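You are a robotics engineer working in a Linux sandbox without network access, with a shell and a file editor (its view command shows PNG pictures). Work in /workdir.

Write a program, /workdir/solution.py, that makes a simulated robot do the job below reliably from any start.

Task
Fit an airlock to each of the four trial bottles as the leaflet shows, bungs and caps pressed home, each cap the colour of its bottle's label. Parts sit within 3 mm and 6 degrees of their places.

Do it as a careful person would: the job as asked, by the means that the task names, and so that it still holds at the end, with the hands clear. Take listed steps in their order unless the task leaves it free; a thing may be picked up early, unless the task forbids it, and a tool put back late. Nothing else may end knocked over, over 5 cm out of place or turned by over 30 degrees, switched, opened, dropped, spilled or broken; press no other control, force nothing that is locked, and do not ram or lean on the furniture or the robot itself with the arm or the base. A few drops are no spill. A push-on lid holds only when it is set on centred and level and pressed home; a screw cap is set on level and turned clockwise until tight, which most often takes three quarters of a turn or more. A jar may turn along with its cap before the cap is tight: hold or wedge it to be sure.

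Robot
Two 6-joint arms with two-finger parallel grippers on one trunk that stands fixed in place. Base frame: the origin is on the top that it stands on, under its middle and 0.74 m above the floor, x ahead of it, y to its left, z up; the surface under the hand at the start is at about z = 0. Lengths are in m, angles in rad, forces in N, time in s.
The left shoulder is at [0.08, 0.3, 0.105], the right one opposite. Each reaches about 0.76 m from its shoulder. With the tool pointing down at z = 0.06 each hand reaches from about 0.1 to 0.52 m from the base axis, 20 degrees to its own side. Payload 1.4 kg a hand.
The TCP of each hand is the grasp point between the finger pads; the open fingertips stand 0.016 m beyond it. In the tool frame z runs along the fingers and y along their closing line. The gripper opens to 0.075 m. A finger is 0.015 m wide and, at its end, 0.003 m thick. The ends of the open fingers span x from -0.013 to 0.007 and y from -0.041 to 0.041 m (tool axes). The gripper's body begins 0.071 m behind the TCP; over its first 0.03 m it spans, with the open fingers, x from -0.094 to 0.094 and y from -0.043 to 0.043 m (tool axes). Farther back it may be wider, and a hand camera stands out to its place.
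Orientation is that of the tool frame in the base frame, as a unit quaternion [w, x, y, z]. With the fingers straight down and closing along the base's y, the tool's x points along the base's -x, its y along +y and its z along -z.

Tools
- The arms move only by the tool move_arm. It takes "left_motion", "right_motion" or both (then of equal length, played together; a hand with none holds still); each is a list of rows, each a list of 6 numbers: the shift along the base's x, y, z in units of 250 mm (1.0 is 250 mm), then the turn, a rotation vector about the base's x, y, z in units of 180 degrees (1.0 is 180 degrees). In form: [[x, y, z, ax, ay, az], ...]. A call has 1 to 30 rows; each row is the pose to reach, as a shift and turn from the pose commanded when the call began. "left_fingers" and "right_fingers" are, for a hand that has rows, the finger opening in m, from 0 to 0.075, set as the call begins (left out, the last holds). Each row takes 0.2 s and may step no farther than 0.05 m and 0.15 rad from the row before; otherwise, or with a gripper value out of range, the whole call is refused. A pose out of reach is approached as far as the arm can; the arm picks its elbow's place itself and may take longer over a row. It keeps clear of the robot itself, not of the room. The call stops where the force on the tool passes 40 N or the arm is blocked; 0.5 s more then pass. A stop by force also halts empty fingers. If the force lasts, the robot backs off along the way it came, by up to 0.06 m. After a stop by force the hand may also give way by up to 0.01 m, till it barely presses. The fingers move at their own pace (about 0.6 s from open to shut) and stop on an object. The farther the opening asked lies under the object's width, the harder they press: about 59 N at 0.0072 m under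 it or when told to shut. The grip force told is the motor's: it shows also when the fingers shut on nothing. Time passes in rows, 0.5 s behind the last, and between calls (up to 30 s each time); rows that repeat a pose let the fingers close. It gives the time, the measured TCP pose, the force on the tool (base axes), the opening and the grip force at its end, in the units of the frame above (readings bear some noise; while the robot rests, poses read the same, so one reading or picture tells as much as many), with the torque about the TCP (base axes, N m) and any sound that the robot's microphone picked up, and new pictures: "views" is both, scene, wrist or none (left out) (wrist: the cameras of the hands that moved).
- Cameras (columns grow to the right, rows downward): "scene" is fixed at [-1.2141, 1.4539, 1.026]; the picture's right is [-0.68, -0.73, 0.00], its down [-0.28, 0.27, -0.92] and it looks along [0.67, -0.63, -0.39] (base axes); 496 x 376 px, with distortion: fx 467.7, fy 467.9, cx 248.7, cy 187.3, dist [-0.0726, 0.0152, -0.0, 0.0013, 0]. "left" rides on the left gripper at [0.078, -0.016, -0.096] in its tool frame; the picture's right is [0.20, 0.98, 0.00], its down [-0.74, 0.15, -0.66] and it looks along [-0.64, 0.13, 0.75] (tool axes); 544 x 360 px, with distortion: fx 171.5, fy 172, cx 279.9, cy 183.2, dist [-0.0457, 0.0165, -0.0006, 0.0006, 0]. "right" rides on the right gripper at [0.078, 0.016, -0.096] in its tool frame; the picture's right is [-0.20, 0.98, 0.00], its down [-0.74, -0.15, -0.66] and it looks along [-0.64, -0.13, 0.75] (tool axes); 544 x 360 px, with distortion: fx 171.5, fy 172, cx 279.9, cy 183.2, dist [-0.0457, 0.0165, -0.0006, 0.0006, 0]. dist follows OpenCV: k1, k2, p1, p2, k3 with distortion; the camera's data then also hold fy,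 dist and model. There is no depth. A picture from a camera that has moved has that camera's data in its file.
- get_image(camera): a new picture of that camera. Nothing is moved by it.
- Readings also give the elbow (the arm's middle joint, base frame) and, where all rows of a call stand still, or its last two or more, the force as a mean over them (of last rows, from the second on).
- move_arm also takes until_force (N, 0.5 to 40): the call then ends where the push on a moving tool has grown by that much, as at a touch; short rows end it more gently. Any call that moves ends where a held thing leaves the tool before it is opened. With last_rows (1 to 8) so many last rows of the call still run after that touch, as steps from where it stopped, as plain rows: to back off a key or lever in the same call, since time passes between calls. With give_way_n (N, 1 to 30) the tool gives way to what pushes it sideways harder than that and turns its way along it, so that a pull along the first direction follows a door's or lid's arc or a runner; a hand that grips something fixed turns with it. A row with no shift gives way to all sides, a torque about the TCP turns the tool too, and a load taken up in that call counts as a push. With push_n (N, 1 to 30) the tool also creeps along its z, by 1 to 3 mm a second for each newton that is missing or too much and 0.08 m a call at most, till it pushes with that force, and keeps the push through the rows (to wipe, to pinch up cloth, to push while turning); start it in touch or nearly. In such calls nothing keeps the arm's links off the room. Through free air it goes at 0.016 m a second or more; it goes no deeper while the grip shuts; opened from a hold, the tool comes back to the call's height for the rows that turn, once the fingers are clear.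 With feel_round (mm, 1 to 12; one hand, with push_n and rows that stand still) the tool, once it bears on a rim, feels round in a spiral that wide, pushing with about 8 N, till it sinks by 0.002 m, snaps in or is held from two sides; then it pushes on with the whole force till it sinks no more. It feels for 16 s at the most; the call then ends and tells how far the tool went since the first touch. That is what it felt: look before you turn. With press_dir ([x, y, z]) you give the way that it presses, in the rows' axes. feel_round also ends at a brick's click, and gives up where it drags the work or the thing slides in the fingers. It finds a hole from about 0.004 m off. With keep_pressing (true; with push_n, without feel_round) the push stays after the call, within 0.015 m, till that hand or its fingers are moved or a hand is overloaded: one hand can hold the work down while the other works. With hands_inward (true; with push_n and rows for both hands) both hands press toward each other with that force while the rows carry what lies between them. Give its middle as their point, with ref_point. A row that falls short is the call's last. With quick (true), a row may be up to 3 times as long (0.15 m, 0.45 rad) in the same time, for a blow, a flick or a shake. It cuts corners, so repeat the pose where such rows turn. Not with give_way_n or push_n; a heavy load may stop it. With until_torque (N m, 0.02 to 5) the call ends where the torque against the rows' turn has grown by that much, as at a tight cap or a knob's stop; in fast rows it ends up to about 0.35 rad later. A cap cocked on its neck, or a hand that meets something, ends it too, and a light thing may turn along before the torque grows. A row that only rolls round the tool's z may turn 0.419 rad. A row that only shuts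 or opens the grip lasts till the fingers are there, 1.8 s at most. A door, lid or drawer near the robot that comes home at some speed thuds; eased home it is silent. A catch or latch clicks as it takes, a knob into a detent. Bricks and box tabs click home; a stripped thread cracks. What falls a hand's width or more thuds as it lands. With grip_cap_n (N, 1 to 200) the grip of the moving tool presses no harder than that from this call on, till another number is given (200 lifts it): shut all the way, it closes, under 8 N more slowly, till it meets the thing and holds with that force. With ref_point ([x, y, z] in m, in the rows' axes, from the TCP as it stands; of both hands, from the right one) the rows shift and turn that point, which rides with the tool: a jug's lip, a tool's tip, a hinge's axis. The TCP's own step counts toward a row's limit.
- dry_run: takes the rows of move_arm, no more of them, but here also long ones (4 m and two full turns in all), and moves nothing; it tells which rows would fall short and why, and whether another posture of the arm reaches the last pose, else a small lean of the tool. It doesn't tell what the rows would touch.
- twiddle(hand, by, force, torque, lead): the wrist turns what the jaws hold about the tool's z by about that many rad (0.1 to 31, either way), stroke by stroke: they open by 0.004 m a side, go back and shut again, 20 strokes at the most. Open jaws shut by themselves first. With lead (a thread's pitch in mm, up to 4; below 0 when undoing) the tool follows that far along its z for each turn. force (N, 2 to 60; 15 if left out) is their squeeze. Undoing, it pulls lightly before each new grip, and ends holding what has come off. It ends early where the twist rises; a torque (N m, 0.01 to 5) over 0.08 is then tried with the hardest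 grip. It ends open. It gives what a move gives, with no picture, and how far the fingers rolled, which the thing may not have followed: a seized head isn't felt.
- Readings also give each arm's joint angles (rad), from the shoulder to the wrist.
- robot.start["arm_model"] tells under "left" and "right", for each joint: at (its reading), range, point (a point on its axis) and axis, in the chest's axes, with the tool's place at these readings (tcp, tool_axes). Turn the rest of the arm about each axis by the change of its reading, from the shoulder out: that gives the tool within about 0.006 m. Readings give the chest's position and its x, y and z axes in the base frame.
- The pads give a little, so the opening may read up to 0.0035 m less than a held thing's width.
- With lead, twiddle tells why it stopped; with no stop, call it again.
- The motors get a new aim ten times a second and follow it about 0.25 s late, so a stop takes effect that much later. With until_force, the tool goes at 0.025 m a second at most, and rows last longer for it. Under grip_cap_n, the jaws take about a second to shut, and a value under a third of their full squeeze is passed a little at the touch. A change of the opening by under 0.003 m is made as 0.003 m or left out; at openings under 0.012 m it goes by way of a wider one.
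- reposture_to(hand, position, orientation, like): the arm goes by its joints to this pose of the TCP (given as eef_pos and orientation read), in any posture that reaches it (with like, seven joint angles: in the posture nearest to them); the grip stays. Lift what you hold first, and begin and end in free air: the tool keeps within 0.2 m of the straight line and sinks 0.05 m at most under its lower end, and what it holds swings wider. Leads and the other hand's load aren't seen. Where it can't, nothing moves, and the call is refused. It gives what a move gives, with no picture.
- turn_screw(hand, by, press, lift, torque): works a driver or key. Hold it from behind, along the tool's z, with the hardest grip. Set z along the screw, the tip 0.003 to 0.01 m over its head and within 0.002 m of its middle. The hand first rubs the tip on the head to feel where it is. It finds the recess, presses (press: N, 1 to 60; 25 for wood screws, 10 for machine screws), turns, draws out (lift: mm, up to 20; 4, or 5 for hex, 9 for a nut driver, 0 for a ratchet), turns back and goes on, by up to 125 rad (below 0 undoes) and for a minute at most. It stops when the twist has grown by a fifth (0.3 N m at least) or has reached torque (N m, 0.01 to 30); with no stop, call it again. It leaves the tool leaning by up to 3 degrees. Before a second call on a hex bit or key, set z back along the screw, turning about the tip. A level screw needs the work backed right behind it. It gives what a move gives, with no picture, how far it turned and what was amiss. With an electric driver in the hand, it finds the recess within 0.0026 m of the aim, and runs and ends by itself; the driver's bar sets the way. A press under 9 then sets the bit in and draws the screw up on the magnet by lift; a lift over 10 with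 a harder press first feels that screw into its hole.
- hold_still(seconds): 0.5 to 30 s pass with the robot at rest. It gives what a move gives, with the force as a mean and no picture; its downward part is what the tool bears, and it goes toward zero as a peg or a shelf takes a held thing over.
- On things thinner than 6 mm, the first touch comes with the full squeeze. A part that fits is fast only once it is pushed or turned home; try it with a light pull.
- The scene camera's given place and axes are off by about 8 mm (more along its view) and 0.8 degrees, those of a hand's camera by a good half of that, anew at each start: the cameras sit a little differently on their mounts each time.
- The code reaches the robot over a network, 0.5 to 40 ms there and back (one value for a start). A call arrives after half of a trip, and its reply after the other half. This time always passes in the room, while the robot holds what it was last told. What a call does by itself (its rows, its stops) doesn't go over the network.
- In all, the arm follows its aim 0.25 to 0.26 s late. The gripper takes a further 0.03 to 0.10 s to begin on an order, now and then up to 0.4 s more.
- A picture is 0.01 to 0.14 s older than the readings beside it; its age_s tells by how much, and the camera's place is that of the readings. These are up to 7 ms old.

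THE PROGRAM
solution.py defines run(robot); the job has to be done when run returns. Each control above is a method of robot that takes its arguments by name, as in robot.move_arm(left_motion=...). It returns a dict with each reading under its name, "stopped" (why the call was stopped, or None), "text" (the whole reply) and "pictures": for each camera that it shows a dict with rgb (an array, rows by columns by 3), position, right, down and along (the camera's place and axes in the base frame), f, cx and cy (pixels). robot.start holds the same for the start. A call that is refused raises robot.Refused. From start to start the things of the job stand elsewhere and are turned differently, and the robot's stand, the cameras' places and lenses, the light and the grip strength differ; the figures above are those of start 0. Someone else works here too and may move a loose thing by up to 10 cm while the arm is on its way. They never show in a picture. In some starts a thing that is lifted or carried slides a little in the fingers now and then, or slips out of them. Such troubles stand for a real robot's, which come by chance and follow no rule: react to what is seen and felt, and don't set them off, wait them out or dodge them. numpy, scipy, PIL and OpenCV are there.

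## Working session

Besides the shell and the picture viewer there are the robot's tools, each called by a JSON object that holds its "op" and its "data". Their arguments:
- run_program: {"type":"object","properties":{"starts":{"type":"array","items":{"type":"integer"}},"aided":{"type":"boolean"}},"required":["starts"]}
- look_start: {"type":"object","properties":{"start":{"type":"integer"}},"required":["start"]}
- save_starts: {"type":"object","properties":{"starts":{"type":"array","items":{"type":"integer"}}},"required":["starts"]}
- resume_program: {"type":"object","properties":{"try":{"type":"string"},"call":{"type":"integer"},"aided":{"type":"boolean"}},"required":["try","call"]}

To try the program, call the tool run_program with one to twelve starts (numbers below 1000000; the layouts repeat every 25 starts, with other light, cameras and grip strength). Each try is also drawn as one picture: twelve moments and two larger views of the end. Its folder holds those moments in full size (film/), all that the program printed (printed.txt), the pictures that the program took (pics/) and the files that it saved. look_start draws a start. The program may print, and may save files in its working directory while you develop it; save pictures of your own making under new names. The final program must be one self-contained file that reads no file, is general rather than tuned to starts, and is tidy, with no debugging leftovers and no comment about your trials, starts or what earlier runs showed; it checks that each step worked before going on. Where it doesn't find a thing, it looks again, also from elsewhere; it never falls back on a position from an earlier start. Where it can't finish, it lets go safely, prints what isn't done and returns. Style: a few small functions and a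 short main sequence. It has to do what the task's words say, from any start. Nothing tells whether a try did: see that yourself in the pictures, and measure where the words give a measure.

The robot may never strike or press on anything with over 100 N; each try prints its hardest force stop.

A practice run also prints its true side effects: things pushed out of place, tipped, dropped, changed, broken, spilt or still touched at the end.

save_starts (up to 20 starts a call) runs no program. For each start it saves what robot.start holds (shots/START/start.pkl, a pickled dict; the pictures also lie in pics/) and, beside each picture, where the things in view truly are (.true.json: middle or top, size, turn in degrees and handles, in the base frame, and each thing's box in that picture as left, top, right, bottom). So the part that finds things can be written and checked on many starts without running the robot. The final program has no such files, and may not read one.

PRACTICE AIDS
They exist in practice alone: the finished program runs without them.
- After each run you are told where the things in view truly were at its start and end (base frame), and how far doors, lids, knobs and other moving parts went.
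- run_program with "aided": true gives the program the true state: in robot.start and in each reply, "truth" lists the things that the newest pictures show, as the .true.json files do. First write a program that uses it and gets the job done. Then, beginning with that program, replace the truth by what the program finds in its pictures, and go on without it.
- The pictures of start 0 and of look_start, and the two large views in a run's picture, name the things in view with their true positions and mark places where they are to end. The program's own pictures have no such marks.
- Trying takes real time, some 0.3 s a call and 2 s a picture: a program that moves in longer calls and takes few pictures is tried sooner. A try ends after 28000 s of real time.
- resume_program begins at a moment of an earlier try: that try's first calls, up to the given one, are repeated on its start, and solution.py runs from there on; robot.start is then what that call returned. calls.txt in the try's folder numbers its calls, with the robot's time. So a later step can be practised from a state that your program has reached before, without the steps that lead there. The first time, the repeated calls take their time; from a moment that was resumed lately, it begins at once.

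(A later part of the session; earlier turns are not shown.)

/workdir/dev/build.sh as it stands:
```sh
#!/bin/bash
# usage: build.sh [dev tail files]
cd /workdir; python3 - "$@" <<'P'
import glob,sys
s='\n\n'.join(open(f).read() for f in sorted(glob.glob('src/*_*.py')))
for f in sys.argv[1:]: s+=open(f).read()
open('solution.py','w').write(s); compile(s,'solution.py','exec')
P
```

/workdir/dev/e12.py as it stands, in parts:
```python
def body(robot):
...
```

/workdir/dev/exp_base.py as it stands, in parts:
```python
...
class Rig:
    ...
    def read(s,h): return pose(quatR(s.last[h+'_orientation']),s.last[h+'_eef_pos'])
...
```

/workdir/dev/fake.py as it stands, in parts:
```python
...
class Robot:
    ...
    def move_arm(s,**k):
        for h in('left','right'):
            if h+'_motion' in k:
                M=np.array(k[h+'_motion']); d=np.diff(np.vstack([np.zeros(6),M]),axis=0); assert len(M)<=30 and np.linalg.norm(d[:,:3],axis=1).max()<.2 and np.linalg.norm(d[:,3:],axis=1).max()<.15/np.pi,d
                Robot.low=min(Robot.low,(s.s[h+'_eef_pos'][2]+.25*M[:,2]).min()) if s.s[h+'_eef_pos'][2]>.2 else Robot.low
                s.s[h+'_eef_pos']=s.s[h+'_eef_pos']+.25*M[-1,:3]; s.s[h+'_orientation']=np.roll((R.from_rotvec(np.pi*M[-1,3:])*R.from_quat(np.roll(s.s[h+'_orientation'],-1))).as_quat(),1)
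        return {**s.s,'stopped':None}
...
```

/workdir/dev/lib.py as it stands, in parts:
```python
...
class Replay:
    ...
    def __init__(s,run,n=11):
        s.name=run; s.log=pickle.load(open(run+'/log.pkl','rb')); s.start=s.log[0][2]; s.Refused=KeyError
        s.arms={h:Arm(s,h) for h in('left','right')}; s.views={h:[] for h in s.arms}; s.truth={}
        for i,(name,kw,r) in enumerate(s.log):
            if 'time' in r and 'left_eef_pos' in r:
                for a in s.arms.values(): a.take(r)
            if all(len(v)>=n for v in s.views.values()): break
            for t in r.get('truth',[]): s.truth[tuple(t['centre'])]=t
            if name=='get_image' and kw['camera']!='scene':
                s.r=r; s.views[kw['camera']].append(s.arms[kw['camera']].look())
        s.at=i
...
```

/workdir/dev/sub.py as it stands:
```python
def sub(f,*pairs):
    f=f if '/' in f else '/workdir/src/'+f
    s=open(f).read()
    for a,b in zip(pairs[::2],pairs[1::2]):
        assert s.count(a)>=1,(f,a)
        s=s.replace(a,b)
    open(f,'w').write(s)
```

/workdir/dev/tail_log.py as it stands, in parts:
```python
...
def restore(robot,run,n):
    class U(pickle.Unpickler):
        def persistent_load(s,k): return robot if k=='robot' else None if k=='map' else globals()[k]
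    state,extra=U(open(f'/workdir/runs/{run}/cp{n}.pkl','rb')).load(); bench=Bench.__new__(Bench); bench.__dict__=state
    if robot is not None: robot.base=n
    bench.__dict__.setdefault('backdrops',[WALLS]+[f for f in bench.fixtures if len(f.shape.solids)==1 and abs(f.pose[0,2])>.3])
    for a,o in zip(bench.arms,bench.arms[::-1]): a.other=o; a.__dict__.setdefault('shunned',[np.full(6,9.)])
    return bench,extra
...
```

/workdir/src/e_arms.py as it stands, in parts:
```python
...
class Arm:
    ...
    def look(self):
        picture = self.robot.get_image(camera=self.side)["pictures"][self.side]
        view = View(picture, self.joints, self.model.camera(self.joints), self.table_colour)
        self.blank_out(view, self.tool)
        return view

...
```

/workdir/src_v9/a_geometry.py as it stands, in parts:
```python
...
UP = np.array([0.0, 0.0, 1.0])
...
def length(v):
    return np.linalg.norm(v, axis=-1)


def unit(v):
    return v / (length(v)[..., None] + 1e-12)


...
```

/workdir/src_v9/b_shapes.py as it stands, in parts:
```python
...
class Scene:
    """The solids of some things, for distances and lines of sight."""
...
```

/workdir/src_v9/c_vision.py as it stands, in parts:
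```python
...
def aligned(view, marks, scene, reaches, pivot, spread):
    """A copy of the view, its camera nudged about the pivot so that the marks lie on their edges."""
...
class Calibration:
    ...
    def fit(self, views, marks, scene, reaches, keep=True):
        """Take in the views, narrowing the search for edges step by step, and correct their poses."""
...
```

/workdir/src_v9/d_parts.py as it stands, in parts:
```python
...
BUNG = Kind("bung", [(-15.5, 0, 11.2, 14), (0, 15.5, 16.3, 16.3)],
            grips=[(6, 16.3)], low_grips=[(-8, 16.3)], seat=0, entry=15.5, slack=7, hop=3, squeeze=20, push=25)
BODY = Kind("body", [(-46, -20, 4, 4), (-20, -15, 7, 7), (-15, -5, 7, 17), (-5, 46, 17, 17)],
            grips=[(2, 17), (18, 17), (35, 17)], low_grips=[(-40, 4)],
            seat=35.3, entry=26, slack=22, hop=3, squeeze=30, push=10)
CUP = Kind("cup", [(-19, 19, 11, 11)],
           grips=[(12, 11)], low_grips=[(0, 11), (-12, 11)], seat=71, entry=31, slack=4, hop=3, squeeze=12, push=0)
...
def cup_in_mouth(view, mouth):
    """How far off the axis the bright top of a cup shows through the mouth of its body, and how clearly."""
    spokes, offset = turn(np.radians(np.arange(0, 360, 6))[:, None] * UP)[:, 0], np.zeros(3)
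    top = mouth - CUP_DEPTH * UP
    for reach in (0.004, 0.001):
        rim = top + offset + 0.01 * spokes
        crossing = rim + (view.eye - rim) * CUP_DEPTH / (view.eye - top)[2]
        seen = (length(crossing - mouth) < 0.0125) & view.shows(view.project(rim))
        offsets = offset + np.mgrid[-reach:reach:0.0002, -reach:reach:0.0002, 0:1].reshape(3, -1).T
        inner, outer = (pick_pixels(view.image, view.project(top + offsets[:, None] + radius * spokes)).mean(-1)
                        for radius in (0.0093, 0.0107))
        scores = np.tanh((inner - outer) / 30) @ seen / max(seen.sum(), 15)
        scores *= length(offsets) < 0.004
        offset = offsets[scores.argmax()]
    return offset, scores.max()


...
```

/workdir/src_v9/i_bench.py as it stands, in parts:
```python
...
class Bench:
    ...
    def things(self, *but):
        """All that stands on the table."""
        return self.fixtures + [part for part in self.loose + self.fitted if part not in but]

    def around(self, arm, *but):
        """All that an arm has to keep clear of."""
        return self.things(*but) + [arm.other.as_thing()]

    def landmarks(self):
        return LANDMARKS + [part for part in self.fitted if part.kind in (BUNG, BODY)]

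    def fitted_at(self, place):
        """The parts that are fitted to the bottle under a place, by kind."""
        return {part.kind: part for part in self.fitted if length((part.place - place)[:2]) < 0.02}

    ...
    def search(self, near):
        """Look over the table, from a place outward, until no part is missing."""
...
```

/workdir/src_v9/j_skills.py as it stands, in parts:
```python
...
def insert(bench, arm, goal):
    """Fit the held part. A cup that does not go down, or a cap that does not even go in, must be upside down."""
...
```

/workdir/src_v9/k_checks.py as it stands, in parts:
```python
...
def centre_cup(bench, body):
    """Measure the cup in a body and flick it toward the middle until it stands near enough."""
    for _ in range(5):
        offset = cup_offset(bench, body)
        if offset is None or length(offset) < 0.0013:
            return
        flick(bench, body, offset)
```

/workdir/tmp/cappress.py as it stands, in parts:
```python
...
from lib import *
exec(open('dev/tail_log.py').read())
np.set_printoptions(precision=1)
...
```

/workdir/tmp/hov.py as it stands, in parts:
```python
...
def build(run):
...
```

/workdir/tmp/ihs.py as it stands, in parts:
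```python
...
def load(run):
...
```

```bash
cd /workdir && export PYTHONPATH=dev:$PYTHONPATH && cat > tmp/gain2.py <<'E'
import glob,re,numpy as np
R=[]
for f in sorted(glob.glob('runs/03[78]*/trace.txt')+glob.glob('runs/044*/trace.txt')):
    L=open(f).read().splitlines()
    for i,l in enumerate(L):
        m=re.search(r'OFFSET \[(.*?)\] true \[(.*?)\]',l)
        if m and 'mouth' in L[i-1] and 'view' in L[i-2] and float(L[i-1].split()[-1])>.6:
            a=np.array(m[1].split(),float); b=np.array(m[2].split(),float)[:2]
            v=np.array(re.search(r'\[(.*?)\]',L[i-2])[1].split(),float); u=v[:2]/np.hypot(*v[:2]); w=np.array([-u[1],u[0]])
            R.append([(a-b)@u,(a-b)@w,np.degrees(np.arctan2(v[2],np.hypot(*v[:2]))),np.linalg.norm(v),float(L[i-1].split()[-1]),'left' in L[i-2]])
R=np.array(R); print(len(R),R[:,:2].mean(0).round(2),R[:,:2].std(0).round(2))
for lo,hi in((0,35),(35,42),(42,50),(50,58),(58,90)):
    s=R[(R[:,2]>=lo)&(R[:,2]<hi)]; print(lo,hi,len(s),s[:,:2].mean(0).round(2),s[:,:2].std(0).round(2))
for lo,hi in((0,125),(125,140),(140,160),(160,300)):
    s=R[(R[:,3]>=lo)&(R[:,3]<hi)]; print('d',lo,hi,len(s),s[:,:2].mean(0).round(2),s[:,:2].std(0).round(2))
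for k in(0,1):
    s=R[R[:,5]==k]; print('left',k,len(s),s[:,:2].mean(0).round(2))
E
python3 tmp/gain2.py
```

```text
189 [ 0.27 -0.07] [0.37 0.39]
0 35 0 [nan nan] [nan nan]
35 42 1 [ 0.54 -0.32] [0. 0.]
42 50 165 [ 0.27 -0.06] [0.36 0.39]
50 58 23 [ 0.27 -0.1 ] [0.37 0.34]
58 90 0 [nan nan] [nan nan]
d 0 125 3 [ 0.32 -0.27] [0.19 0.06]
d 125 140 7 [0.24 0.05] [0.32 0.19]
d 140 160 80 [ 0.25 -0.03] [0.4 0.4]
d 160 300 99 [ 0.28 -0.1 ] [0.34 0.39]
left 0 84 [ 0.16 -0.23]
left 1 105 [0.35 0.06]/workdir/tmp/gain2.py:13: RuntimeWarning: Mean of empty slice.
  s=R[(R[:,2]>=lo)&(R[:,2]<hi)]; print(lo,hi,len(s),s[:,:2].mean(0).round(2),s[:,:2].std(0).round(2))
numpy/_core/_methods.py:136: RuntimeWarning: invalid value encountered in divide
  ret = um.true_divide(
numpy/_core/_methods.py:222: RuntimeWarning: Degrees of freedom <= 0 for slice
  ret = _var(a, axis=axis, dtype=dtype, out=out, ddof=ddof,
numpy/_core/_methods.py:180: RuntimeWarning: invalid value encountered in divide
  arrmean = um.true_divide(arrmean, div, out=arrmean,
numpy/_core/_methods.py:211: RuntimeWarning: invalid value encountered in divide
  ret = um.true_divide(
```

```bash
cd /workdir && cat src/g_survey.py; sed -n 1,136p src/a_geometry.py | head -60; grep -n "def find_board" -A42 src/c_vision.py
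```

```text
# ---------------------------------------------------------------------------- the first look round

# Poses of the left hand (x, y, z in the base frame, yaw and pitch in degrees); the right hand mirrors them.
SURVEY = [(0.46, 0.36, 0.19, 20, 20), (0.37, 0.33, 0.16, 120, -20), (0.44, 0.17, 0.19, 100, -25),
          (0.39, 0.18, 0.19, -40, 40), (0.35, 0.32, 0.16, -110, -30), (0.32, 0.39, 0.15, -80, -30),
          (0.16, 0.14, 0.20, -80, 35), (0.17, 0.15, 0.18, -10, 20), (0.25, 0.30, 0.17, -30, 15),
          (0.18, 0.40, 0.15, 20, 10)]
REST = (0.22, 0.42, 0.27, 25, 40)
UNSEEN = [Thing(box(1, 1, -0.2, 0.1), np.eye(4)),                                            # table and parts
          Thing(box(0.2, 1, 0, 1, x=0.78) + box(1, 0.2, 0, 1, y=-0.73), np.eye(4)),           # walls
          Thing(box(0.07, 0.25, 0, 0.15) + box(0.07, 0.29, 0, 0.13), frame([0.27, 0, 0]))]    # bottles and rack


def posture(arm, pose):
    x, y, z, yaw, pitch = np.array(pose) * ([1, -1, 1, -1, 1] if arm.side == "right" else 1)
    return joints_for(frame([x, y, z] - arm.foot, hand_rotation(*np.radians([yaw, pitch]))))


def look_round(arm):
    """Pictures from all survey poses, on ways that are safe wherever the board lies."""
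    scene, views = Scene(UNSEEN), []
    with suppress(Trouble):
        arm.swing(joints_for(nudged(arm.reading, [0, 0, 0.05, 0, -0.15, 0])), fingers=WIDE_OPEN)
    for pose in [*SURVEY, REST]:
        with suppress(Trouble):
            follow(arm, route(arm, posture(arm, pose), scene))
        views.append(arm.look())
    return views
"""Fits an airlock to each of the four trial bottles: first the bungs, then the bodies, the cups and the caps.

Both hands look round, which calibrates the arms against the work board and finds the parts and the labels.
Each part is measured again before it is taken, lined up over its bottle in the view of both hands, brought home
and checked. After any trouble the hands are emptied, the parts are looked for anew and the step is tried again.
"""
import itertools
import re
from contextlib import suppress
from copy import copy

import cv2
import numpy as np
from scipy.linalg import block_diag
from scipy.spatial.transform import Rotation

# ---------------------------------------------------------------------------- geometry

UP = np.array([0.0, 0.0, 1.0])
RANDOM = np.random.default_rng(0)


def length(v):
    return np.linalg.norm(v, axis=-1)


def unit(v):
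    return v / (length(v)[..., None] + 1e-12)


def dot(a, b):
    return np.sum(a * b, axis=-1)


def turn(vector):
    """Rotation matrices of rotation vectors."""
    vector = np.asarray(vector, float)
    return Rotation.from_rotvec(vector.reshape(-1, 3)).as_matrix().reshape(vector.shape + (3,))


def turn_vector(rotation):
    return Rotation.from_matrix(rotation.reshape(-1, 3, 3)).as_rotvec().reshape(rotation.shape[:-1])


def frame(place, rotation=np.eye(3)):
    """Poses as 4 x 4 matrices. Like all helpers here, it also takes stacks."""
    place = np.asarray(place, float)
    pose = np.zeros(np.broadcast_shapes(place.shape[:-1], rotation.shape[:-2]) + (4, 4))
    pose[..., :3, :3], pose[..., :3, 3], pose[..., 3, 3] = rotation, place, 1
    return pose


def frame_along(place, axis):
    """A pose whose z is the given axis."""
    axis = unit(np.asarray(axis, float))
    x = unit(np.cross(np.where(np.abs(axis[..., 1:2]) < 0.8, [0, 1, 0], [1, 0, 0]), axis))
    return frame(place, np.stack([x, np.cross(axis, x), axis], -1))


def inverse(pose):
204:    def find_board(self, views):
205-        """Move the origin to where the pictures best show the dark mat on the wooden table."""
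206-        share = np.linspace(-1, 1, 15)
207-        rim = np.array([[t, side] for t in share for side in (-1, 1)] + [[side, t] for t in share for side in (-1, 1)])
208-        band = np.pad(np.vstack([rim * (MAT_HALF + 0.025), rim * (MAT_HALF - 0.025)]), [(0, 0), (0, 1)])
209-        middles = np.mgrid[0.22:0.45:0.01, -0.16:0.165:0.01, 0:1].reshape(3, -1).T
210-        wood, seen = 0, 0
211-        for view in views:
212-            pixels = view.project(middles[:, None] + band)
213-            shown = view.shows(pixels)
214-            wood, seen = wood + shown * pick_pixels(view.likeness("wood"), pixels), seen + shown
215-        outside, inside = np.split((wood - seen * np.sum(wood) / np.sum(seen)) / (seen + 1), 2, axis=1)
216-        self.rough_foot = shifted(self.rough_foot, -middles[np.argmax((outside - inside).sum(1))])
217-        for view in views:
218-            view.pose = self.camera(view.joints)
219-
220-    def fit(self, views, marks, scene, reaches, keep=True):
221-        """Take in the views, narrowing the search for edges step by step, and correct their poses."""
222-        for reach in reaches:
223-            evidence = [edge_evidence(view, marks, scene, reach, view.eye) for view in views]
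224-            fresh = [(view.joints, view.pose, *softened(weight, -pull, PLAY))
225-                     for view, (weight, pull) in zip(views, evidence)]
226-            self.solve(self.records + fresh)
227-            for view, (joints, pose, weight, pull) in zip(views, fresh):
228-                step = step_between(pose, self.camera(joints))
229-                view.pose = nudged(pose, step + PLAY ** 2 * (pull - weight @ step))
230-        self.records += fresh * keep
231-
232-    def solve(self, records):
233-        joints, poses, weights, pulls = map(np.array, zip(*records))
234-        errors, steps = self.errors, []
235-        for change in np.vstack([np.zeros(18), 1e-5 * np.eye(18)]):
236-            self.errors = errors + change
237-            steps.append(step_between(poses, self.camera(joints)))
238-        slopes = np.moveaxis((np.array(steps[1:]) - steps[0]) / 1e-5, 0, 1)
239-        weight = (slopes @ weights @ slopes.swapaxes(1, 2)).sum(0) + np.diag(ERROR_SPREAD ** -2)
240-        pull = (slopes @ (pulls[..., None] - weights @ steps[0][..., None])).sum(0)[:, 0]
241-        self.errors = errors + np.linalg.solve(weight, pull - errors / ERROR_SPREAD ** 2)
```

```bash
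cd /workdir && export PYTHONPATH=dev:$PYTHONPATH && python3 - <<'E'
from sub import sub
sub('d_parts.py','for radius in (0.0093, 0.0107))','for radius in (0.009, 0.0104))')
sub('k_checks.py','length(offset) < 0.0013','length(offset) < 0.001')
E
diff -r src src_v9; cat > tmp/gain3.py <<'E'
import sys,re; sys.path.insert(0,'dev')
from lib import *
exec(open('dev/tail_log.py').read())
R=[]
for run in sorted(glob.glob('runs/044*')):
    name=os.path.basename(run); L=open(run+'/trace.txt').read().splitlines(); log=pickle.load(open(run+'/log.pkl','rb'))
    cps=sorted(int(f.split('cp')[-1][:-4]) for f in glob.glob(run+'/cp*'))
    for i,l in enumerate(L):
        m=re.search(r'OFFSET \[(.*?)\] true \[(.*?)\]',l)
        if not(m and 'FIT' in L[i+1]): continue
        n=int(l.split()[0][1:]); B,_=restore(None,name,n); side=log[n][1]['camera']; arm=[a for a in B.arms if a.side==side][0]
        class Rb:
            def get_image(s,camera): return log[n][2]
        arm.robot=Rb(); view=arm.look(); arm.model.fit([view],B.landmarks(),Scene(B.around(arm)),[4,3,2,2])
        cup=[p for p in B.fitted if p.kind is CUP][-1]; st=B.fitted_at(cup.place); body=st[BODY]; mouth=body.place+BODY.half_length*UP
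        view=aligned(view,[st[BUNG],body],Scene(B.things()),(3,2,2),mouth,np.repeat([.002,.003],3))
        off,c=cup_in_mouth(view,mouth); u=unit((view.eye-mouth)[:2]); w=np.array([-u[1],u[0]]); b=np.array(m[2].split(),float)[:2]; a=np.array(m[1].split(),float)
        R.append([(off[:2]*1000-b)@u,(off[:2]*1000-b)@w,(a-b)@u,(a-b)@w,c,float(L[i-1].split()[-1])])
R=np.array(R); print(len(R),R.mean(0).round(2),R.std(0).round(2),R[:,4:].min(0))
E
python3 tmp/gain3.py
```

```text
diff -r src/d_parts.py src_v9/d_parts.py
245c245
<                         for radius in (0.009, 0.0104))
---
>                         for radius in (0.0093, 0.0107))
diff -r src/k_checks.py src_v9/k_checks.py
70c70
<         if offset is None or length(offset) < 0.001:
---
>         if offset is None or length(offset) < 0.0013:
48 [-0.1 -0.1  0.3 -0.1  0.9  0.9] [0.3 0.4 0.3 0.4 0.1 0.1] [0.7 0.7]
```

```bash
cd /workdir && export PYTHONPATH=dev:$PYTHONPATH && python3 - <<'E'
from sub import sub
sub('d_parts.py','(0.009, 0.0104)','(0.0091, 0.0105)')
E
cp -r src src_v10 && dev/build.sh && cp solution.py final_v10.py && md5sum solution.py && python3 -m py_compile solution.py
```

```text
ec5f3673842ed083d1df38d040a078fe  solution.py
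```

{"op": "run_program", "data": {"starts": [513,514,515,516,517,518,519,520,521,522,523,524]}}

```text
start 513: the program ran to its end; ended at 1232 s after 643 calls; force stops 0; side effects: none; picture: runs/045_start513/film.png
truly, at the start (base frame, m): airlock body middle [0.252, 0.413, 0.026], turned 47.0 degrees; inner cup middle [0.226, -0.255, 0.028], turned 24.0 degrees; airlock body middle [0.375, 0.446, 0.017], turned 20.0 degrees; inner cup middle [0.461, -0.329, 0.028], turned -155.0 degrees; airlock body middle [0.31, 0.344, 0.026], turned -169.0 degrees; inner cup middle [0.215, -0.162, 0.028], turned 13.0 degrees; airlock body middle [0.447, 0.52, 0.017], turned -85.0 degrees; inner cup middle [0.308, -0.305, 0.028], turned -107.0 degrees; bored bung middle [0.217, 0.153, 0.025], turned 100.0 degrees; red airlock cap middle [0.188, -0.105, 0.014], turned -140.0 degrees; bored bung middle [0.513, 0.383, 0.025], turned -5.0 degrees; yellow airlock cap middle [0.471, -0.199, 0.017], turned -64.0 degrees; bored bung middle [0.297, 0.269, 0.025], turned 58.0 degrees; green airlock cap middle [0.333, -0.243, 0.017], turned -25.0 degrees; bored bung middle [0.312, 0.447, 0.015], turned -5.0 degrees; blue airlock cap middle [0.514, -0.304, 0.017], turned -2.0 degrees
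truly, at the end (base frame, m): airlock body middle [0.295, 0.09, 0.181], turned 55.0 degrees; inner cup middle [0.294, 0.09, 0.197], turned 83.0 degrees; airlock body middle [0.295, 0.01, 0.181], turned -76.0 degrees; airlock body middle [0.295, 0.17, 0.181], turned 72.0 degrees; inner cup middle [0.294, 0.171, 0.197], turned -31.0 degrees; airlock body middle [0.295, -0.07, 0.181], turned 26.0 degrees; bored bung middle [0.295, 0.01, 0.146], turned -22.0 degrees; red airlock cap middle [0.295, 0.17, 0.224], turned 160.0 degrees; bored bung middle [0.295, -0.07, 0.146], turned -107.0 degrees; yellow airlock cap middle [0.295, 0.09, 0.224], turned -87.0 degrees; bored bung middle [0.295, 0.09, 0.146], turned 47.0 degrees; green airlock cap middle [0.295, 0.01, 0.224], turned 33.0 degrees; bored bung middle [0.295, 0.17, 0.146], turned -74.0 degrees; blue airlock cap middle [0.295, -0.07, 0.224], turned -48.0 degrees; yeast trial stand middle [0.295, 0.05, 0.078], turned -90.0 degrees; black work board middle [0.355, 0.05, 0.018], turned -90.0 degrees
the cup is not where it was seen

start 514: the program ran to its end; ended at 1212 s after 633 calls; force stops 0; side effects: none; picture: runs/045_start514/film.png
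truly, at the start (base frame, m): airlock body middle [0.245, 0.441, 0.046], turned 173.0 degrees; inner cup middle [0.176, -0.163, 0.01], turned -87.0 degrees; airlock body middle [0.391, 0.382, 0.026], turned 98.0 degrees; inner cup middle [0.328, -0.288, 0.028], turned -39.0 degrees; airlock body middle [0.205, 0.273, 0.026], turned 25.0 degrees; inner cup middle [0.398, -0.349, 0.01], turned -1.0 degrees; airlock body middle [0.331, 0.396, 0.026], turned 148.0 degrees; inner cup middle [0.408, -0.282, 0.028], turned -127.0 degrees; bored bung middle [0.174, 0.188, 0.015], turned 72.0 degrees; red airlock cap middle [0.464, -0.234, 0.017], turned 69.0 degrees; bored bung middle [0.207, 0.347, 0.025], turned 45.0 degrees; yellow airlock cap middle [0.389, -0.211, 0.017], turned 149.0 degrees; bored bung middle [0.327, 0.308, 0.025], turned 127.0 degrees; green airlock cap middle [0.314, -0.227, 0.017], turned -121.0 degrees; bored bung middle [0.474, 0.419, 0.025], turned -177.0 degrees; blue airlock cap middle [0.472, -0.32, 0.017], turned 25.0 degrees
truly, at the end (base frame, m): airlock body middle [0.295, -0.07, 0.181], turned 137.0 degrees; airlock body middle [0.295, 0.17, 0.181], turned -4.0 degrees; airlock body middle [0.295, 0.09, 0.181], turned 114.0 degrees; inner cup middle [0.296, 0.17, 0.197], turned 103.0 degrees; airlock body middle [0.295, 0.01, 0.181], turned 55.0 degrees; bored bung middle [0.295, 0.17, 0.146], turned -98.0 degrees; red airlock cap middle [0.295, 0.17, 0.224], turned 53.0 degrees; bored bung middle [0.295, -0.07, 0.146], turned -67.0 degrees; yellow airlock cap middle [0.295, 0.09, 0.224], turned 141.0 degrees; bored bung middle [0.295, 0.09, 0.146], turned 50.0 degrees; green airlock cap middle [0.295, 0.01, 0.224], turned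 -68.0 degrees; bored bung middle [0.295, 0.01, 0.146], turned 76.0 degrees; blue airlock cap middle [0.295, -0.07, 0.224], turned 86.0 degrees; yeast trial stand middle [0.295, 0.05, 0.078], turned -90.0 degrees

start 515: the program ran to its end; ended at 1194 s after 641 calls; force stops 0; side effects: none; picture: runs/045_start515/film.png
truly, at the start (base frame, m): airlock body middle [0.307, 0.223, 0.026], turned -59.0 degrees; inner cup middle [0.172, -0.119, 0.01], turned 91.0 degrees; airlock body middle [0.474, 0.39, 0.046], turned 84.0 degrees; inner cup middle [0.307, -0.315, 0.028], turned 118.0 degrees; airlock body middle [0.465, 0.225, 0.056], turned -90.0 degrees; inner cup middle [0.234, -0.307, 0.028], turned -174.0 degrees; airlock body middle [0.576, 0.332, 0.017], turned -39.0 degrees; inner cup middle [0.243, -0.24, 0.028], turned -99.0 degrees; bored bung middle [0.22, 0.402, 0.015], turned 144.0 degrees; red airlock cap middle [0.369, -0.268, 0.017], turned 130.0 degrees; bored bung middle [0.201, 0.148, 0.025], turned 109.0 degrees; yellow airlock cap middle [0.244, -0.364, 0.017], turned -8.0 degrees; bored bung middle [0.313, 0.345, 0.025], turned 178.0 degrees; green airlock cap middle [0.207, -0.172, 0.017], turned -70.0 degrees; bored bung middle [0.415, 0.334, 0.025], turned -159.0 degrees; blue airlock cap middle [0.391, -0.362, 0.017], turned 42.0 degrees
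truly, at the end (base frame, m): airlock body middle [0.295, 0.04, 0.181], turned 5.0 degrees; inner cup middle [0.295, 0.12, 0.197], turned -37.0 degrees; airlock body middle [0.295, -0.12, 0.181], turned 110.0 degrees; inner cup middle [0.295, -0.04, 0.197], turned 157.0 degrees; airlock body middle [0.295, -0.04, 0.181], turned -84.0 degrees; inner cup middle [0.296, -0.121, 0.197], turned 125.0 degrees; airlock body middle [0.295, 0.12, 0.181], turned -136.0 degrees; inner cup middle [0.295, 0.041, 0.197], turned -140.0 degrees; bored bung middle [0.295, 0.12, 0.146], turned -75.0 degrees; red airlock cap middle [0.295, 0.12, 0.224], turned 118.0 degrees; bored bung middle [0.295, -0.12, 0.146], turned 90.0 degrees; yellow airlock cap middle [0.295, 0.04, 0.224], turned 23.0 degrees; bored bung middle [0.295, -0.04, 0.146], turned 84.0 degrees; green airlock cap middle [0.295, -0.04, 0.224], turned 2.0 degrees; bored bung middle [0.295, 0.04, 0.146], turned 35.0 degrees; blue airlock cap middle [0.295, -0.12, 0.224], turned 114.0 degrees

start 516: the program ran to its end; ended at 1328 s after 672 calls; force stops 0; side effects: none; picture: runs/045_start516/film.png
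truly, at the start (base frame, m): airlock body middle [0.429, 0.392, 0.026], turned 121.0 degrees; inner cup middle [0.258, -0.213, 0.028], turned 54.0 degrees; airlock body middle [0.301, 0.278, 0.026], turned 22.0 degrees; inner cup middle [0.408, -0.171, 0.028], turned 31.0 degrees; airlock body middle [0.498, 0.325, 0.026], turned 3.0 degrees; inner cup middle [0.264, -0.313, 0.028], turned -107.0 degrees; airlock body middle [0.354, 0.443, 0.046], turned 121.0 degrees; inner cup middle [0.251, -0.167, 0.028], turned 117.0 degrees; bored bung middle [0.206, -0.07, 0.025], turned -57.0 degrees; red airlock cap middle [0.478, -0.211, 0.017], turned 49.0 degrees; yellow airlock cap middle [0.472, -0.339, 0.014], turned 111.0 degrees; bored bung middle [0.199, 0.417, 0.025], turned -74.0 degrees; green airlock cap middle [0.364, -0.338, 0.014], turned -66.0 degrees; bored bung middle [0.342, 0.337, 0.025], turned 120.0 degrees; blue airlock cap middle [0.395, -0.245, 0.017], turned -90.0 degrees; black work board middle [0.355, 0.05, 0.018], turned -90.0 degrees
truly, at the end (base frame, m): airlock body middle [0.295, 0.01, 0.181], turned 46.0 degrees; inner cup middle [0.294, 0.09, 0.197], turned 23.0 degrees; airlock body middle [0.295, 0.09, 0.181], turned 123.0 degrees; airlock body middle [0.295, 0.17, 0.181], turned 53.0 degrees; airlock body middle [0.295, -0.07, 0.181], turned 149.0 degrees; inner cup middle [0.296, 0.169, 0.197], turned 47.0 degrees; bored bung middle [0.295, 0.17, 0.146], turned -131.0 degrees; red airlock cap middle [0.295, 0.17, 0.224], turned 26.0 degrees; bored bung middle [0.295, 0.09, 0.146], turned 13.0 degrees; yellow airlock cap middle [0.295, 0.09, 0.224], turned -94.0 degrees; bored bung middle [0.295, -0.07, 0.146], turned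 107.0 degrees; green airlock cap middle [0.295, 0.01, 0.224], turned 70.0 degrees; bored bung middle [0.295, 0.01, 0.146], turned 19.0 degrees; blue airlock cap middle [0.295, -0.07, 0.224], turned -40.0 degrees; yeast trial stand middle [0.295, 0.05, 0.078], turned -90.0 degrees; black work board middle [0.355, 0.05, 0.018], turned -90.0 degrees

start 517: the program ran to its end; ended at 1346 s after 666 calls; force stops 0; side effects: none; picture: runs/045_start517/film.png
truly, at the start (base frame, m): airlock body middle [0.273, 0.321, 0.026], turned 47.0 degrees; inner cup middle [0.26, -0.152, 0.028], turned -121.0 degrees; airlock body middle [0.219, 0.41, 0.026], turned 32.0 degrees; inner cup middle [0.44, -0.355, 0.019], turned -48.0 degrees; airlock body middle [0.446, 0.436, 0.046], turned 117.0 degrees; inner cup middle [0.247, -0.234, 0.028], turned 108.0 degrees; airlock body middle [0.579, 0.319, 0.017], turned -63.0 degrees; inner cup middle [0.233, -0.314, 0.028], turned -15.0 degrees; bored bung middle [0.336, 0.378, 0.025], turned 171.0 degrees; red airlock cap middle [0.205, -0.065, 0.017], turned 67.0 degrees; bored bung middle [0.173, 0.241, 0.015], turned -77.0 degrees; yellow airlock cap middle [0.376, -0.179, 0.017], turned 95.0 degrees; bored bung middle [0.513, 0.365, 0.025], turned -98.0 degrees; green airlock cap middle [0.51, -0.296, 0.017], turned 15.0 degrees; bored bung middle [0.167, 0.326, 0.015], turned 128.0 degrees; blue airlock cap middle [0.331, -0.3, 0.017], turned -173.0 degrees
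truly, at the end (base frame, m): airlock body middle [0.295, 0.09, 0.181], turned 94.0 degrees; inner cup middle [0.294, 0.17, 0.197], turned -130.0 degrees; airlock body middle [0.295, 0.01, 0.181], turned -30.0 degrees; inner cup middle [0.295, 0.089, 0.197], turned 102.0 degrees; airlock body middle [0.295, -0.07, 0.181], turned 142.0 degrees; inner cup middle [0.295, 0.009, 0.197], turned 159.0 degrees; airlock body middle [0.295, 0.17, 0.181], turned -94.0 degrees; inner cup middle [0.295, -0.07, 0.197], turned 133.0 degrees; bored bung middle [0.295, -0.07, 0.146], turned 70.0 degrees; red airlock cap middle [0.295, 0.17, 0.224], turned 13.0 degrees; bored bung middle [0.295, 0.09, 0.146], turned 164.0 degrees; yellow airlock cap middle [0.295, 0.09, 0.224], turned 64.0 degrees; bored bung middle [0.295, 0.01, 0.146], turned 140.0 degrees; green airlock cap middle [0.295, 0.01, 0.224], turned 160.0 degrees; bored bung middle [0.295, 0.17, 0.146], turned -135.0 degrees; blue airlock cap middle [0.295, -0.07, 0.224], turned -137.0 degrees
the fingers did not get the body

start 518: the program ran to its end; ended at 1256 s after 665 calls; force stops 0; side effects: none; picture: runs/045_start518/film.png
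truly, at the start (base frame, m): airlock body middle [0.494, 0.301, 0.026], turned 23.0 degrees; inner cup middle [0.328, -0.452, 0.01], turned 3.0 degrees; airlock body middle [0.53, 0.183, 0.017], turned 112.0 degrees; inner cup middle [0.255, -0.408, 0.028], turned 117.0 degrees; airlock body middle [0.247, 0.228, 0.026], turned 74.0 degrees; inner cup middle [0.313, -0.366, 0.028], turned -41.0 degrees; airlock body middle [0.465, 0.245, 0.056], turned -90.0 degrees; inner cup middle [0.199, -0.212, 0.028], turned -13.0 degrees; bored bung middle [0.301, 0.297, 0.025], turned -167.0 degrees; red airlock cap middle [0.465, -0.275, 0.017], turned -90.0 degrees; bored bung middle [0.421, 0.326, 0.025], turned -12.0 degrees; bored bung middle [0.315, 0.175, 0.025], turned -90.0 degrees; green airlock cap middle [0.318, -0.285, 0.017], turned 10.0 degrees; bored bung middle [0.364, 0.213, 0.025], turned 175.0 degrees; blue airlock cap middle [0.393, -0.402, 0.017], turned -74.0 degrees; yeast trial stand middle [0.295, -0.05, 0.078], turned -90.0 degrees
truly, at the end (base frame, m): airlock body middle [0.295, -0.01, 0.181], turned 66.0 degrees; inner cup middle [0.295, 0.07, 0.197], turned 130.0 degrees; airlock body middle [0.295, 0.07, 0.181], turned -25.0 degrees; inner cup middle [0.296, -0.17, 0.197], turned -113.0 degrees; airlock body middle [0.295, -0.09, 0.181], turned 74.0 degrees; inner cup middle [0.295, -0.09, 0.197], turned 67.0 degrees; airlock body middle [0.295, -0.17, 0.181], turned -154.0 degrees; inner cup middle [0.295, -0.009, 0.197], turned 6.0 degrees; bored bung middle [0.295, -0.09, 0.146], turned 89.0 degrees; red airlock cap middle [0.295, 0.07, 0.224], turned -49.0 degrees; bored bung middle [0.295, -0.17, 0.146], turned -35.0 degrees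; yellow airlock cap middle [0.295, -0.01, 0.224], turned 103.0 degrees; bored bung middle [0.295, 0.07, 0.146], turned -114.0 degrees; green airlock cap middle [0.295, -0.09, 0.224], turned -10.0 degrees; bored bung middle [0.295, -0.01, 0.146], turned 72.0 degrees; blue airlock cap middle [0.295, -0.17, 0.224], turned -39.0 degrees
the bung is not where it was seen

start 519: the program ran to its end; ended at 1236 s after 633 calls; force stops 0; side effects: none; picture: runs/045_start519/film.png
truly, at the start (base frame, m): airlock body middle [0.211, 0.105, 0.026], turned 144.0 degrees; inner cup middle [0.217, -0.247, 0.028], turned 53.0 degrees; airlock body middle [0.24, 0.31, 0.026], turned 175.0 degrees; inner cup middle [0.347, -0.273, 0.028], turned 122.0 degrees; airlock body middle [0.242, 0.166, 0.026], turned -136.0 degrees; airlock body middle [0.487, 0.329, 0.026], turned -22.0 degrees; inner cup middle [0.423, -0.413, 0.028], turned 132.0 degrees; bored bung middle [0.319, 0.203, 0.025], turned -30.0 degrees; red airlock cap middle [0.323, -0.399, 0.017], turned -28.0 degrees; bored bung middle [0.294, 0.297, 0.025], turned 52.0 degrees; yellow airlock cap middle [0.291, -0.299, 0.017], turned 82.0 degrees; bored bung middle [0.509, 0.234, 0.025], turned 1.0 degrees; green airlock cap middle [0.228, -0.327, 0.017], turned -152.0 degrees; bored bung middle [0.166, 0.242, 0.015], turned 98.0 degrees; blue airlock cap middle [0.458, -0.28, 0.017], turned -165.0 degrees; yeast trial stand middle [0.295, -0.05, 0.078], turned -90.0 degrees
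truly, at the end (base frame, m): airlock body middle [0.295, -0.01, 0.181], turned 60.0 degrees; inner cup middle [0.295, 0.071, 0.197], turned 105.0 degrees; airlock body middle [0.295, -0.17, 0.181], turned 44.0 degrees; inner cup middle [0.295, -0.01, 0.197], turned 62.0 degrees; airlock body middle [0.295, 0.07, 0.181], turned 115.0 degrees; inner cup middle [0.296, -0.09, 0.197], turned 100.0 degrees; airlock body middle [0.295, -0.09, 0.181], turned 80.0 degrees; inner cup middle [0.295, -0.17, 0.197], turned -156.0 degrees; bored bung middle [0.295, -0.09, 0.146], turned -33.0 degrees; red airlock cap middle [0.295, 0.07, 0.224], turned 7.0 degrees; bored bung middle [0.295, -0.17, 0.146], turned 24.0 degrees; yellow airlock cap middle [0.295, -0.01, 0.224], turned 76.0 degrees; bored bung middle [0.295, -0.01, 0.146], turned -9.0 degrees; green airlock cap middle [0.295, -0.09, 0.224], turned -163.0 degrees; bored bung middle [0.295, 0.07, 0.146], turned -17.0 degrees; blue airlock cap middle [0.295, -0.17, 0.224], turned -151.0 degrees
the fingers did not get the body

start 520: the program ran to its end; ended at 1387 s after 689 calls; force stops 0; side effects: none; picture: runs/045_start520/film.png
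truly, at the start (base frame, m): airlock body middle [0.339, 0.388, 0.026], turned -8.0 degrees; inner cup middle [0.239, -0.237, 0.028], turned -39.0 degrees; airlock body middle [0.553, 0.373, 0.017], turned -58.0 degrees; inner cup middle [0.207, -0.096, 0.028], turned -153.0 degrees; airlock body middle [0.562, 0.335, 0.017], turned -54.0 degrees; inner cup middle [0.397, -0.194, 0.028], turned -6.0 degrees; airlock body middle [0.514, 0.456, 0.026], turned -60.0 degrees; inner cup middle [0.551, -0.264, 0.01], turned 93.0 degrees; bored bung middle [0.28, 0.335, 0.025], turned -168.0 degrees; red airlock cap middle [0.407, -0.292, 0.013], turned 137.0 degrees; bored bung middle [0.218, 0.434, 0.025], turned 42.0 degrees; yellow airlock cap middle [0.257, -0.29, 0.014], turned -1.0 degrees; bored bung middle [0.322, 0.464, 0.025], turned -168.0 degrees; green airlock cap middle [0.513, -0.172, 0.017], turned -150.0 degrees; bored bung middle [0.172, 0.361, 0.015], turned -96.0 degrees; blue airlock cap middle [0.188, -0.022, 0.014], turned -11.0 degrees
truly, at the end (base frame, m): airlock body middle [0.295, 0.06, 0.181], turned 63.0 degrees; airlock body middle [0.295, 0.14, 0.181], turned -90.0 degrees; airlock body middle [0.295, 0.22, 0.181], turned -100.0 degrees; inner cup middle [0.295, 0.14, 0.197], turned -58.0 degrees; airlock body middle [0.295, -0.02, 0.181], turned 82.0 degrees; inner cup middle [0.295, 0.219, 0.197], turned 143.0 degrees; bored bung middle [0.295, 0.14, 0.146], turned -78.0 degrees; red airlock cap middle [0.295, 0.22, 0.224], turned -83.0 degrees; bored bung middle [0.295, 0.06, 0.146], turned -128.0 degrees; yellow airlock cap middle [0.295, 0.14, 0.224], turned 147.0 degrees; bored bung middle [0.295, -0.02, 0.146], turned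 -148.0 degrees; green airlock cap middle [0.295, 0.06, 0.224], turned -166.0 degrees; bored bung middle [0.295, 0.22, 0.146], turned -6.0 degrees; blue airlock cap middle [0.295, -0.02, 0.224], turned -100.0 degrees; yeast trial stand middle [0.295, 0.1, 0.078], turned -90.0 degrees; black work board middle [0.355, 0.1, 0.018], turned -90.0 degrees
the fingers did not get the body

start 521: the program ran to its end; ended at 1494 s after 785 calls; force stops 0; side effects: none; picture: runs/045_start521/film.png
truly, at the start (base frame, m): airlock body middle [0.312, 0.342, 0.046], turned -14.0 degrees; airlock body middle [0.504, 0.261, 0.017], turned -49.0 degrees; inner cup middle [0.496, -0.435, 0.01], turned 80.0 degrees; airlock body middle [0.204, 0.218, 0.026], turned 134.0 degrees; inner cup middle [0.352, -0.455, 0.01], turned 177.0 degrees; airlock body middle [0.41, 0.343, 0.046], turned -53.0 degrees; inner cup middle [0.395, -0.27, 0.028], turned 168.0 degrees; bored bung middle [0.116, 0.034, 0.016], turned -85.0 degrees; red airlock cap middle [0.256, -0.405, 0.017], turned 135.0 degrees; bored bung middle [0.216, 0.292, 0.025], turned 67.0 degrees; yellow airlock cap middle [0.415, -0.378, 0.017], turned 149.0 degrees; bored bung middle [0.281, 0.198, 0.025], turned -143.0 degrees; green airlock cap middle [0.448, -0.311, 0.017], turned -110.0 degrees; bored bung middle [0.285, 0.281, 0.025], turned -173.0 degrees; blue airlock cap middle [0.214, -0.307, 0.017], turned 67.0 degrees; yeast trial stand middle [0.245, -0.05, 0.078], turned -90.0 degrees
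truly, at the end (base frame, m): airlock body middle [0.245, -0.17, 0.181], turned 1.0 degrees; inner cup middle [0.246, -0.089, 0.197], turned 23.0 degrees; airlock body middle [0.245, 0.07, 0.181], turned -176.0 degrees; inner cup middle [0.246, 0.071, 0.197], turned -176.0 degrees; airlock body middle [0.245, -0.01, 0.181], turned 45.0 degrees; inner cup middle [0.245, -0.01, 0.197], turned -128.0 degrees; airlock body middle [0.245, -0.09, 0.181], turned -76.0 degrees; bored bung middle [0.245, 0.07, 0.146], turned 116.0 degrees; red airlock cap middle [0.245, 0.07, 0.224], turned 179.0 degrees; bored bung middle [0.245, -0.17, 0.146], turned 86.0 degrees; yellow airlock cap middle [0.245, -0.01, 0.224], turned -143.0 degrees; bored bung middle [0.245, -0.09, 0.146], turned -176.0 degrees; green airlock cap middle [0.245, -0.09, 0.224], turned -138.0 degrees; bored bung middle [0.245, -0.01, 0.146], turned 43.0 degrees; blue airlock cap middle [0.245, -0.17, 0.224], turned 19.0 degrees; yeast trial stand middle [0.245, -0.05, 0.078], turned -90.0 degrees

start 522: the program ran to its end; ended at 1304 s after 683 calls; force stops 0; side effects: none; picture: runs/045_start522/film.png
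truly, at the start (base frame, m): airlock body middle [0.395, 0.275, 0.056], turned -90.0 degrees; inner cup middle [0.229, -0.253, 0.028], turned -26.0 degrees; inner cup middle [0.176, -0.062, 0.01], turned 93.0 degrees; airlock body middle [0.522, 0.376, 0.046], turned 69.0 degrees; inner cup middle [0.422, -0.328, 0.028], turned -57.0 degrees; airlock body middle [0.301, 0.406, 0.026], turned -50.0 degrees; inner cup middle [0.322, -0.194, 0.028], turned -19.0 degrees; bored bung middle [0.232, 0.286, 0.025], turned 85.0 degrees; red airlock cap middle [0.434, -0.17, 0.017], turned -53.0 degrees; bored bung middle [0.3, 0.276, 0.025], turned -168.0 degrees; yellow airlock cap middle [0.26, -0.309, 0.017], turned -48.0 degrees; bored bung middle [0.408, 0.406, 0.025], turned 89.0 degrees; green airlock cap middle [0.419, -0.241, 0.017], turned 134.0 degrees; bored bung middle [0.238, 0.419, 0.025], turned -34.0 degrees; blue airlock cap middle [0.504, -0.329, 0.014], turned -162.0 degrees; black work board middle [0.355, 0.05, 0.018], turned -90.0 degrees
truly, at the end (base frame, m): airlock body middle [0.295, 0.01, 0.181], turned -84.0 degrees; inner cup middle [0.295, 0.09, 0.197], turned -21.0 degrees; airlock body middle [0.295, 0.17, 0.181], turned -94.0 degrees; inner cup middle [0.295, 0.169, 0.197], turned 4.0 degrees; airlock body middle [0.295, -0.07, 0.181], turned 67.0 degrees; inner cup middle [0.296, -0.071, 0.197], turned 23.0 degrees; airlock body middle [0.295, 0.09, 0.181], turned 109.0 degrees; inner cup middle [0.295, 0.008, 0.197], turned -88.0 degrees; bored bung middle [0.295, 0.09, 0.146], turned 140.0 degrees; red airlock cap middle [0.295, 0.17, 0.224], turned 112.0 degrees; bored bung middle [0.295, 0.17, 0.146], turned -154.0 degrees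; yellow airlock cap middle [0.295, 0.09, 0.224], turned -31.0 degrees; bored bung middle [0.295, 0.01, 0.146], turned 65.0 degrees; green airlock cap middle [0.295, 0.01, 0.224], turned 144.0 degrees; bored bung middle [0.295, -0.07, 0.146], turned -27.0 degrees; blue airlock cap middle [0.295, -0.07, 0.224], turned -40.0 degrees

start 523: the program ran to its end; ended at 1260 s after 666 calls; force stops 0; side effects: none; picture: runs/045_start523/film.png
truly, at the start (base frame, m): airlock body middle [0.247, 0.178, 0.026], turned -15.0 degrees; inner cup middle [0.441, -0.392, 0.028], turned 160.0 degrees; airlock body middle [0.268, 0.343, 0.046], turned -111.0 degrees; inner cup middle [0.24, -0.267, 0.028], turned 1.0 degrees; airlock body middle [0.254, 0.273, 0.026], turned -91.0 degrees; inner cup middle [0.325, -0.383, 0.028], turned -115.0 degrees; airlock body middle [0.433, 0.304, 0.026], turned 60.0 degrees; inner cup middle [0.281, -0.31, 0.028], turned 14.0 degrees; bored bung middle [0.331, 0.313, 0.025], turned 43.0 degrees; red airlock cap middle [0.459, -0.311, 0.017], turned -174.0 degrees; bored bung middle [0.544, 0.276, 0.016], turned -79.0 degrees; yellow airlock cap middle [0.237, -0.398, 0.017], turned 91.0 degrees; bored bung middle [0.205, 0.142, 0.025], turned -178.0 degrees; green airlock cap middle [0.386, -0.41, 0.017], turned -24.0 degrees; bored bung middle [0.494, 0.325, 0.025], turned -141.0 degrees; blue airlock cap middle [0.377, -0.317, 0.017], turned -135.0 degrees
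truly, at the end (base frame, m): airlock body middle [0.295, -0.01, 0.181], turned 53.0 degrees; inner cup middle [0.294, -0.09, 0.197], turned -15.0 degrees; airlock body middle [0.295, -0.17, 0.181], turned -104.0 degrees; inner cup middle [0.296, 0.069, 0.197], turned -28.0 degrees; airlock body middle [0.295, 0.07, 0.181], turned 0.0 degrees; inner cup middle [0.295, -0.169, 0.197], turned -37.0 degrees; airlock body middle [0.295, -0.09, 0.181], turned 74.0 degrees; inner cup middle [0.295, -0.011, 0.197], turned -47.0 degrees; bored bung middle [0.295, -0.01, 0.146], turned -33.0 degrees; red airlock cap middle [0.295, 0.07, 0.224], turned 169.0 degrees; bored bung middle [0.295, 0.07, 0.146], turned -155.0 degrees; yellow airlock cap middle [0.295, -0.01, 0.224], turned 134.0 degrees; bored bung middle [0.295, -0.17, 0.146], turned -100.0 degrees; green airlock cap middle [0.295, -0.09, 0.224], turned 19.0 degrees; bored bung middle [0.295, -0.09, 0.146], turned 89.0 degrees; blue airlock cap middle [0.295, -0.17, 0.224], turned -81.0 degrees
the cup is not where it was seen

start 524: the program ran to its end; ended at 1192 s after 602 calls; force stops 0; side effects: none; picture: runs/045_start524/film.png
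truly, at the start (base frame, m): airlock body middle [0.156, 0.211, 0.017], turned -28.0 degrees; inner cup middle [0.245, -0.36, 0.028], turned 34.0 degrees; airlock body middle [0.351, 0.33, 0.026], turned -48.0 degrees; inner cup middle [0.254, -0.423, 0.028], turned -7.0 degrees; airlock body middle [0.452, 0.307, 0.026], turned -146.0 degrees; inner cup middle [0.407, -0.277, 0.028], turned 23.0 degrees; inner cup middle [0.275, -0.303, 0.028], turned -25.0 degrees; bored bung middle [0.203, 0.092, 0.025], turned 136.0 degrees; red airlock cap middle [0.337, -0.271, 0.017], turned 125.0 degrees; yellow airlock cap middle [0.486, -0.418, 0.017], turned 23.0 degrees; bored bung middle [0.285, 0.284, 0.025], turned -46.0 degrees; green airlock cap middle [0.495, -0.335, 0.017], turned -117.0 degrees; bored bung middle [0.343, 0.23, 0.025], turned -89.0 degrees; blue airlock cap middle [0.381, -0.364, 0.017], turned 47.0 degrees; yeast trial stand middle [0.295, -0.05, 0.078], turned -90.0 degrees; black work board middle [0.355, -0.05, 0.018], turned -90.0 degrees
truly, at the end (base frame, m): airlock body middle [0.295, -0.09, 0.181], turned -45.0 degrees; airlock body middle [0.295, -0.01, 0.181], turned 0.0 degrees; inner cup middle [0.294, -0.17, 0.197], turned 124.0 degrees; airlock body middle [0.295, -0.17, 0.181], turned 57.0 degrees; inner cup middle [0.295, -0.01, 0.197], turned -7.0 degrees; airlock body middle [0.295, 0.07, 0.181], turned -28.0 degrees; inner cup middle [0.295, 0.07, 0.197], turned -24.0 degrees; bored bung middle [0.295, -0.17, 0.146], turned -139.0 degrees; red airlock cap middle [0.295, 0.07, 0.224], turned 102.0 degrees; bored bung middle [0.295, 0.07, 0.146], turned 28.0 degrees; yellow airlock cap middle [0.295, -0.01, 0.224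], turned 100.0 degrees; bored bung middle [0.295, -0.01, 0.146], turned -175.0 degrees; green airlock cap middle [0.295, -0.09, 0.224], turned 25.0 degrees; bored bung middle [0.295, -0.09, 0.146], turned -139.0 degrees; blue airlock cap middle [0.295, -0.17, 0.224], turned 110.0 degrees; yeast trial stand middle [0.295, -0.05, 0.078], turned -90.0 degrees
the left arm was held up: the arm would meet the other arm
```

```bash
cd /workdir
cat > dev/probe2.py <<'E'
def run(robot):
    seen = {}
    def note(reply):
        for t in reply.get("truth") or []:
            if t["centre"][2] > 0.14:
                seen[t["name"].split()[-1], round(t["centre"][1] / 0.02)] = t
    note(robot.start)
    for _ in range(3):
        rows = lambda s: [[0, 0, 0, 0, 0, s * 0.04 * i] for i in range(1, 5)]
        note(robot.move_arm(right_motion=rows(1), left_motion=rows(-1), views="both"))
    print(len(seen), "parts; tilts", sorted({t["tilt"] for t in seen.values()}))
    print(*[f'{k[0]} {[round(1000 * c) for c in t["centre"]]};' for k, t in sorted(seen.items()) if k[0] == "cup"])
E
cp dev/probe2.py solution.py; for s in 513 514 516 520 521 524; do tail -1 runs/045_start$s/calls.txt; done
```

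```text
643 1232.5 s move_arm
633 1211.7 s move_arm
672 1327.8 s move_arm
689 1386.7 s move_arm
785 1493.8 s move_arm
602 1191.7 s move_arm
```

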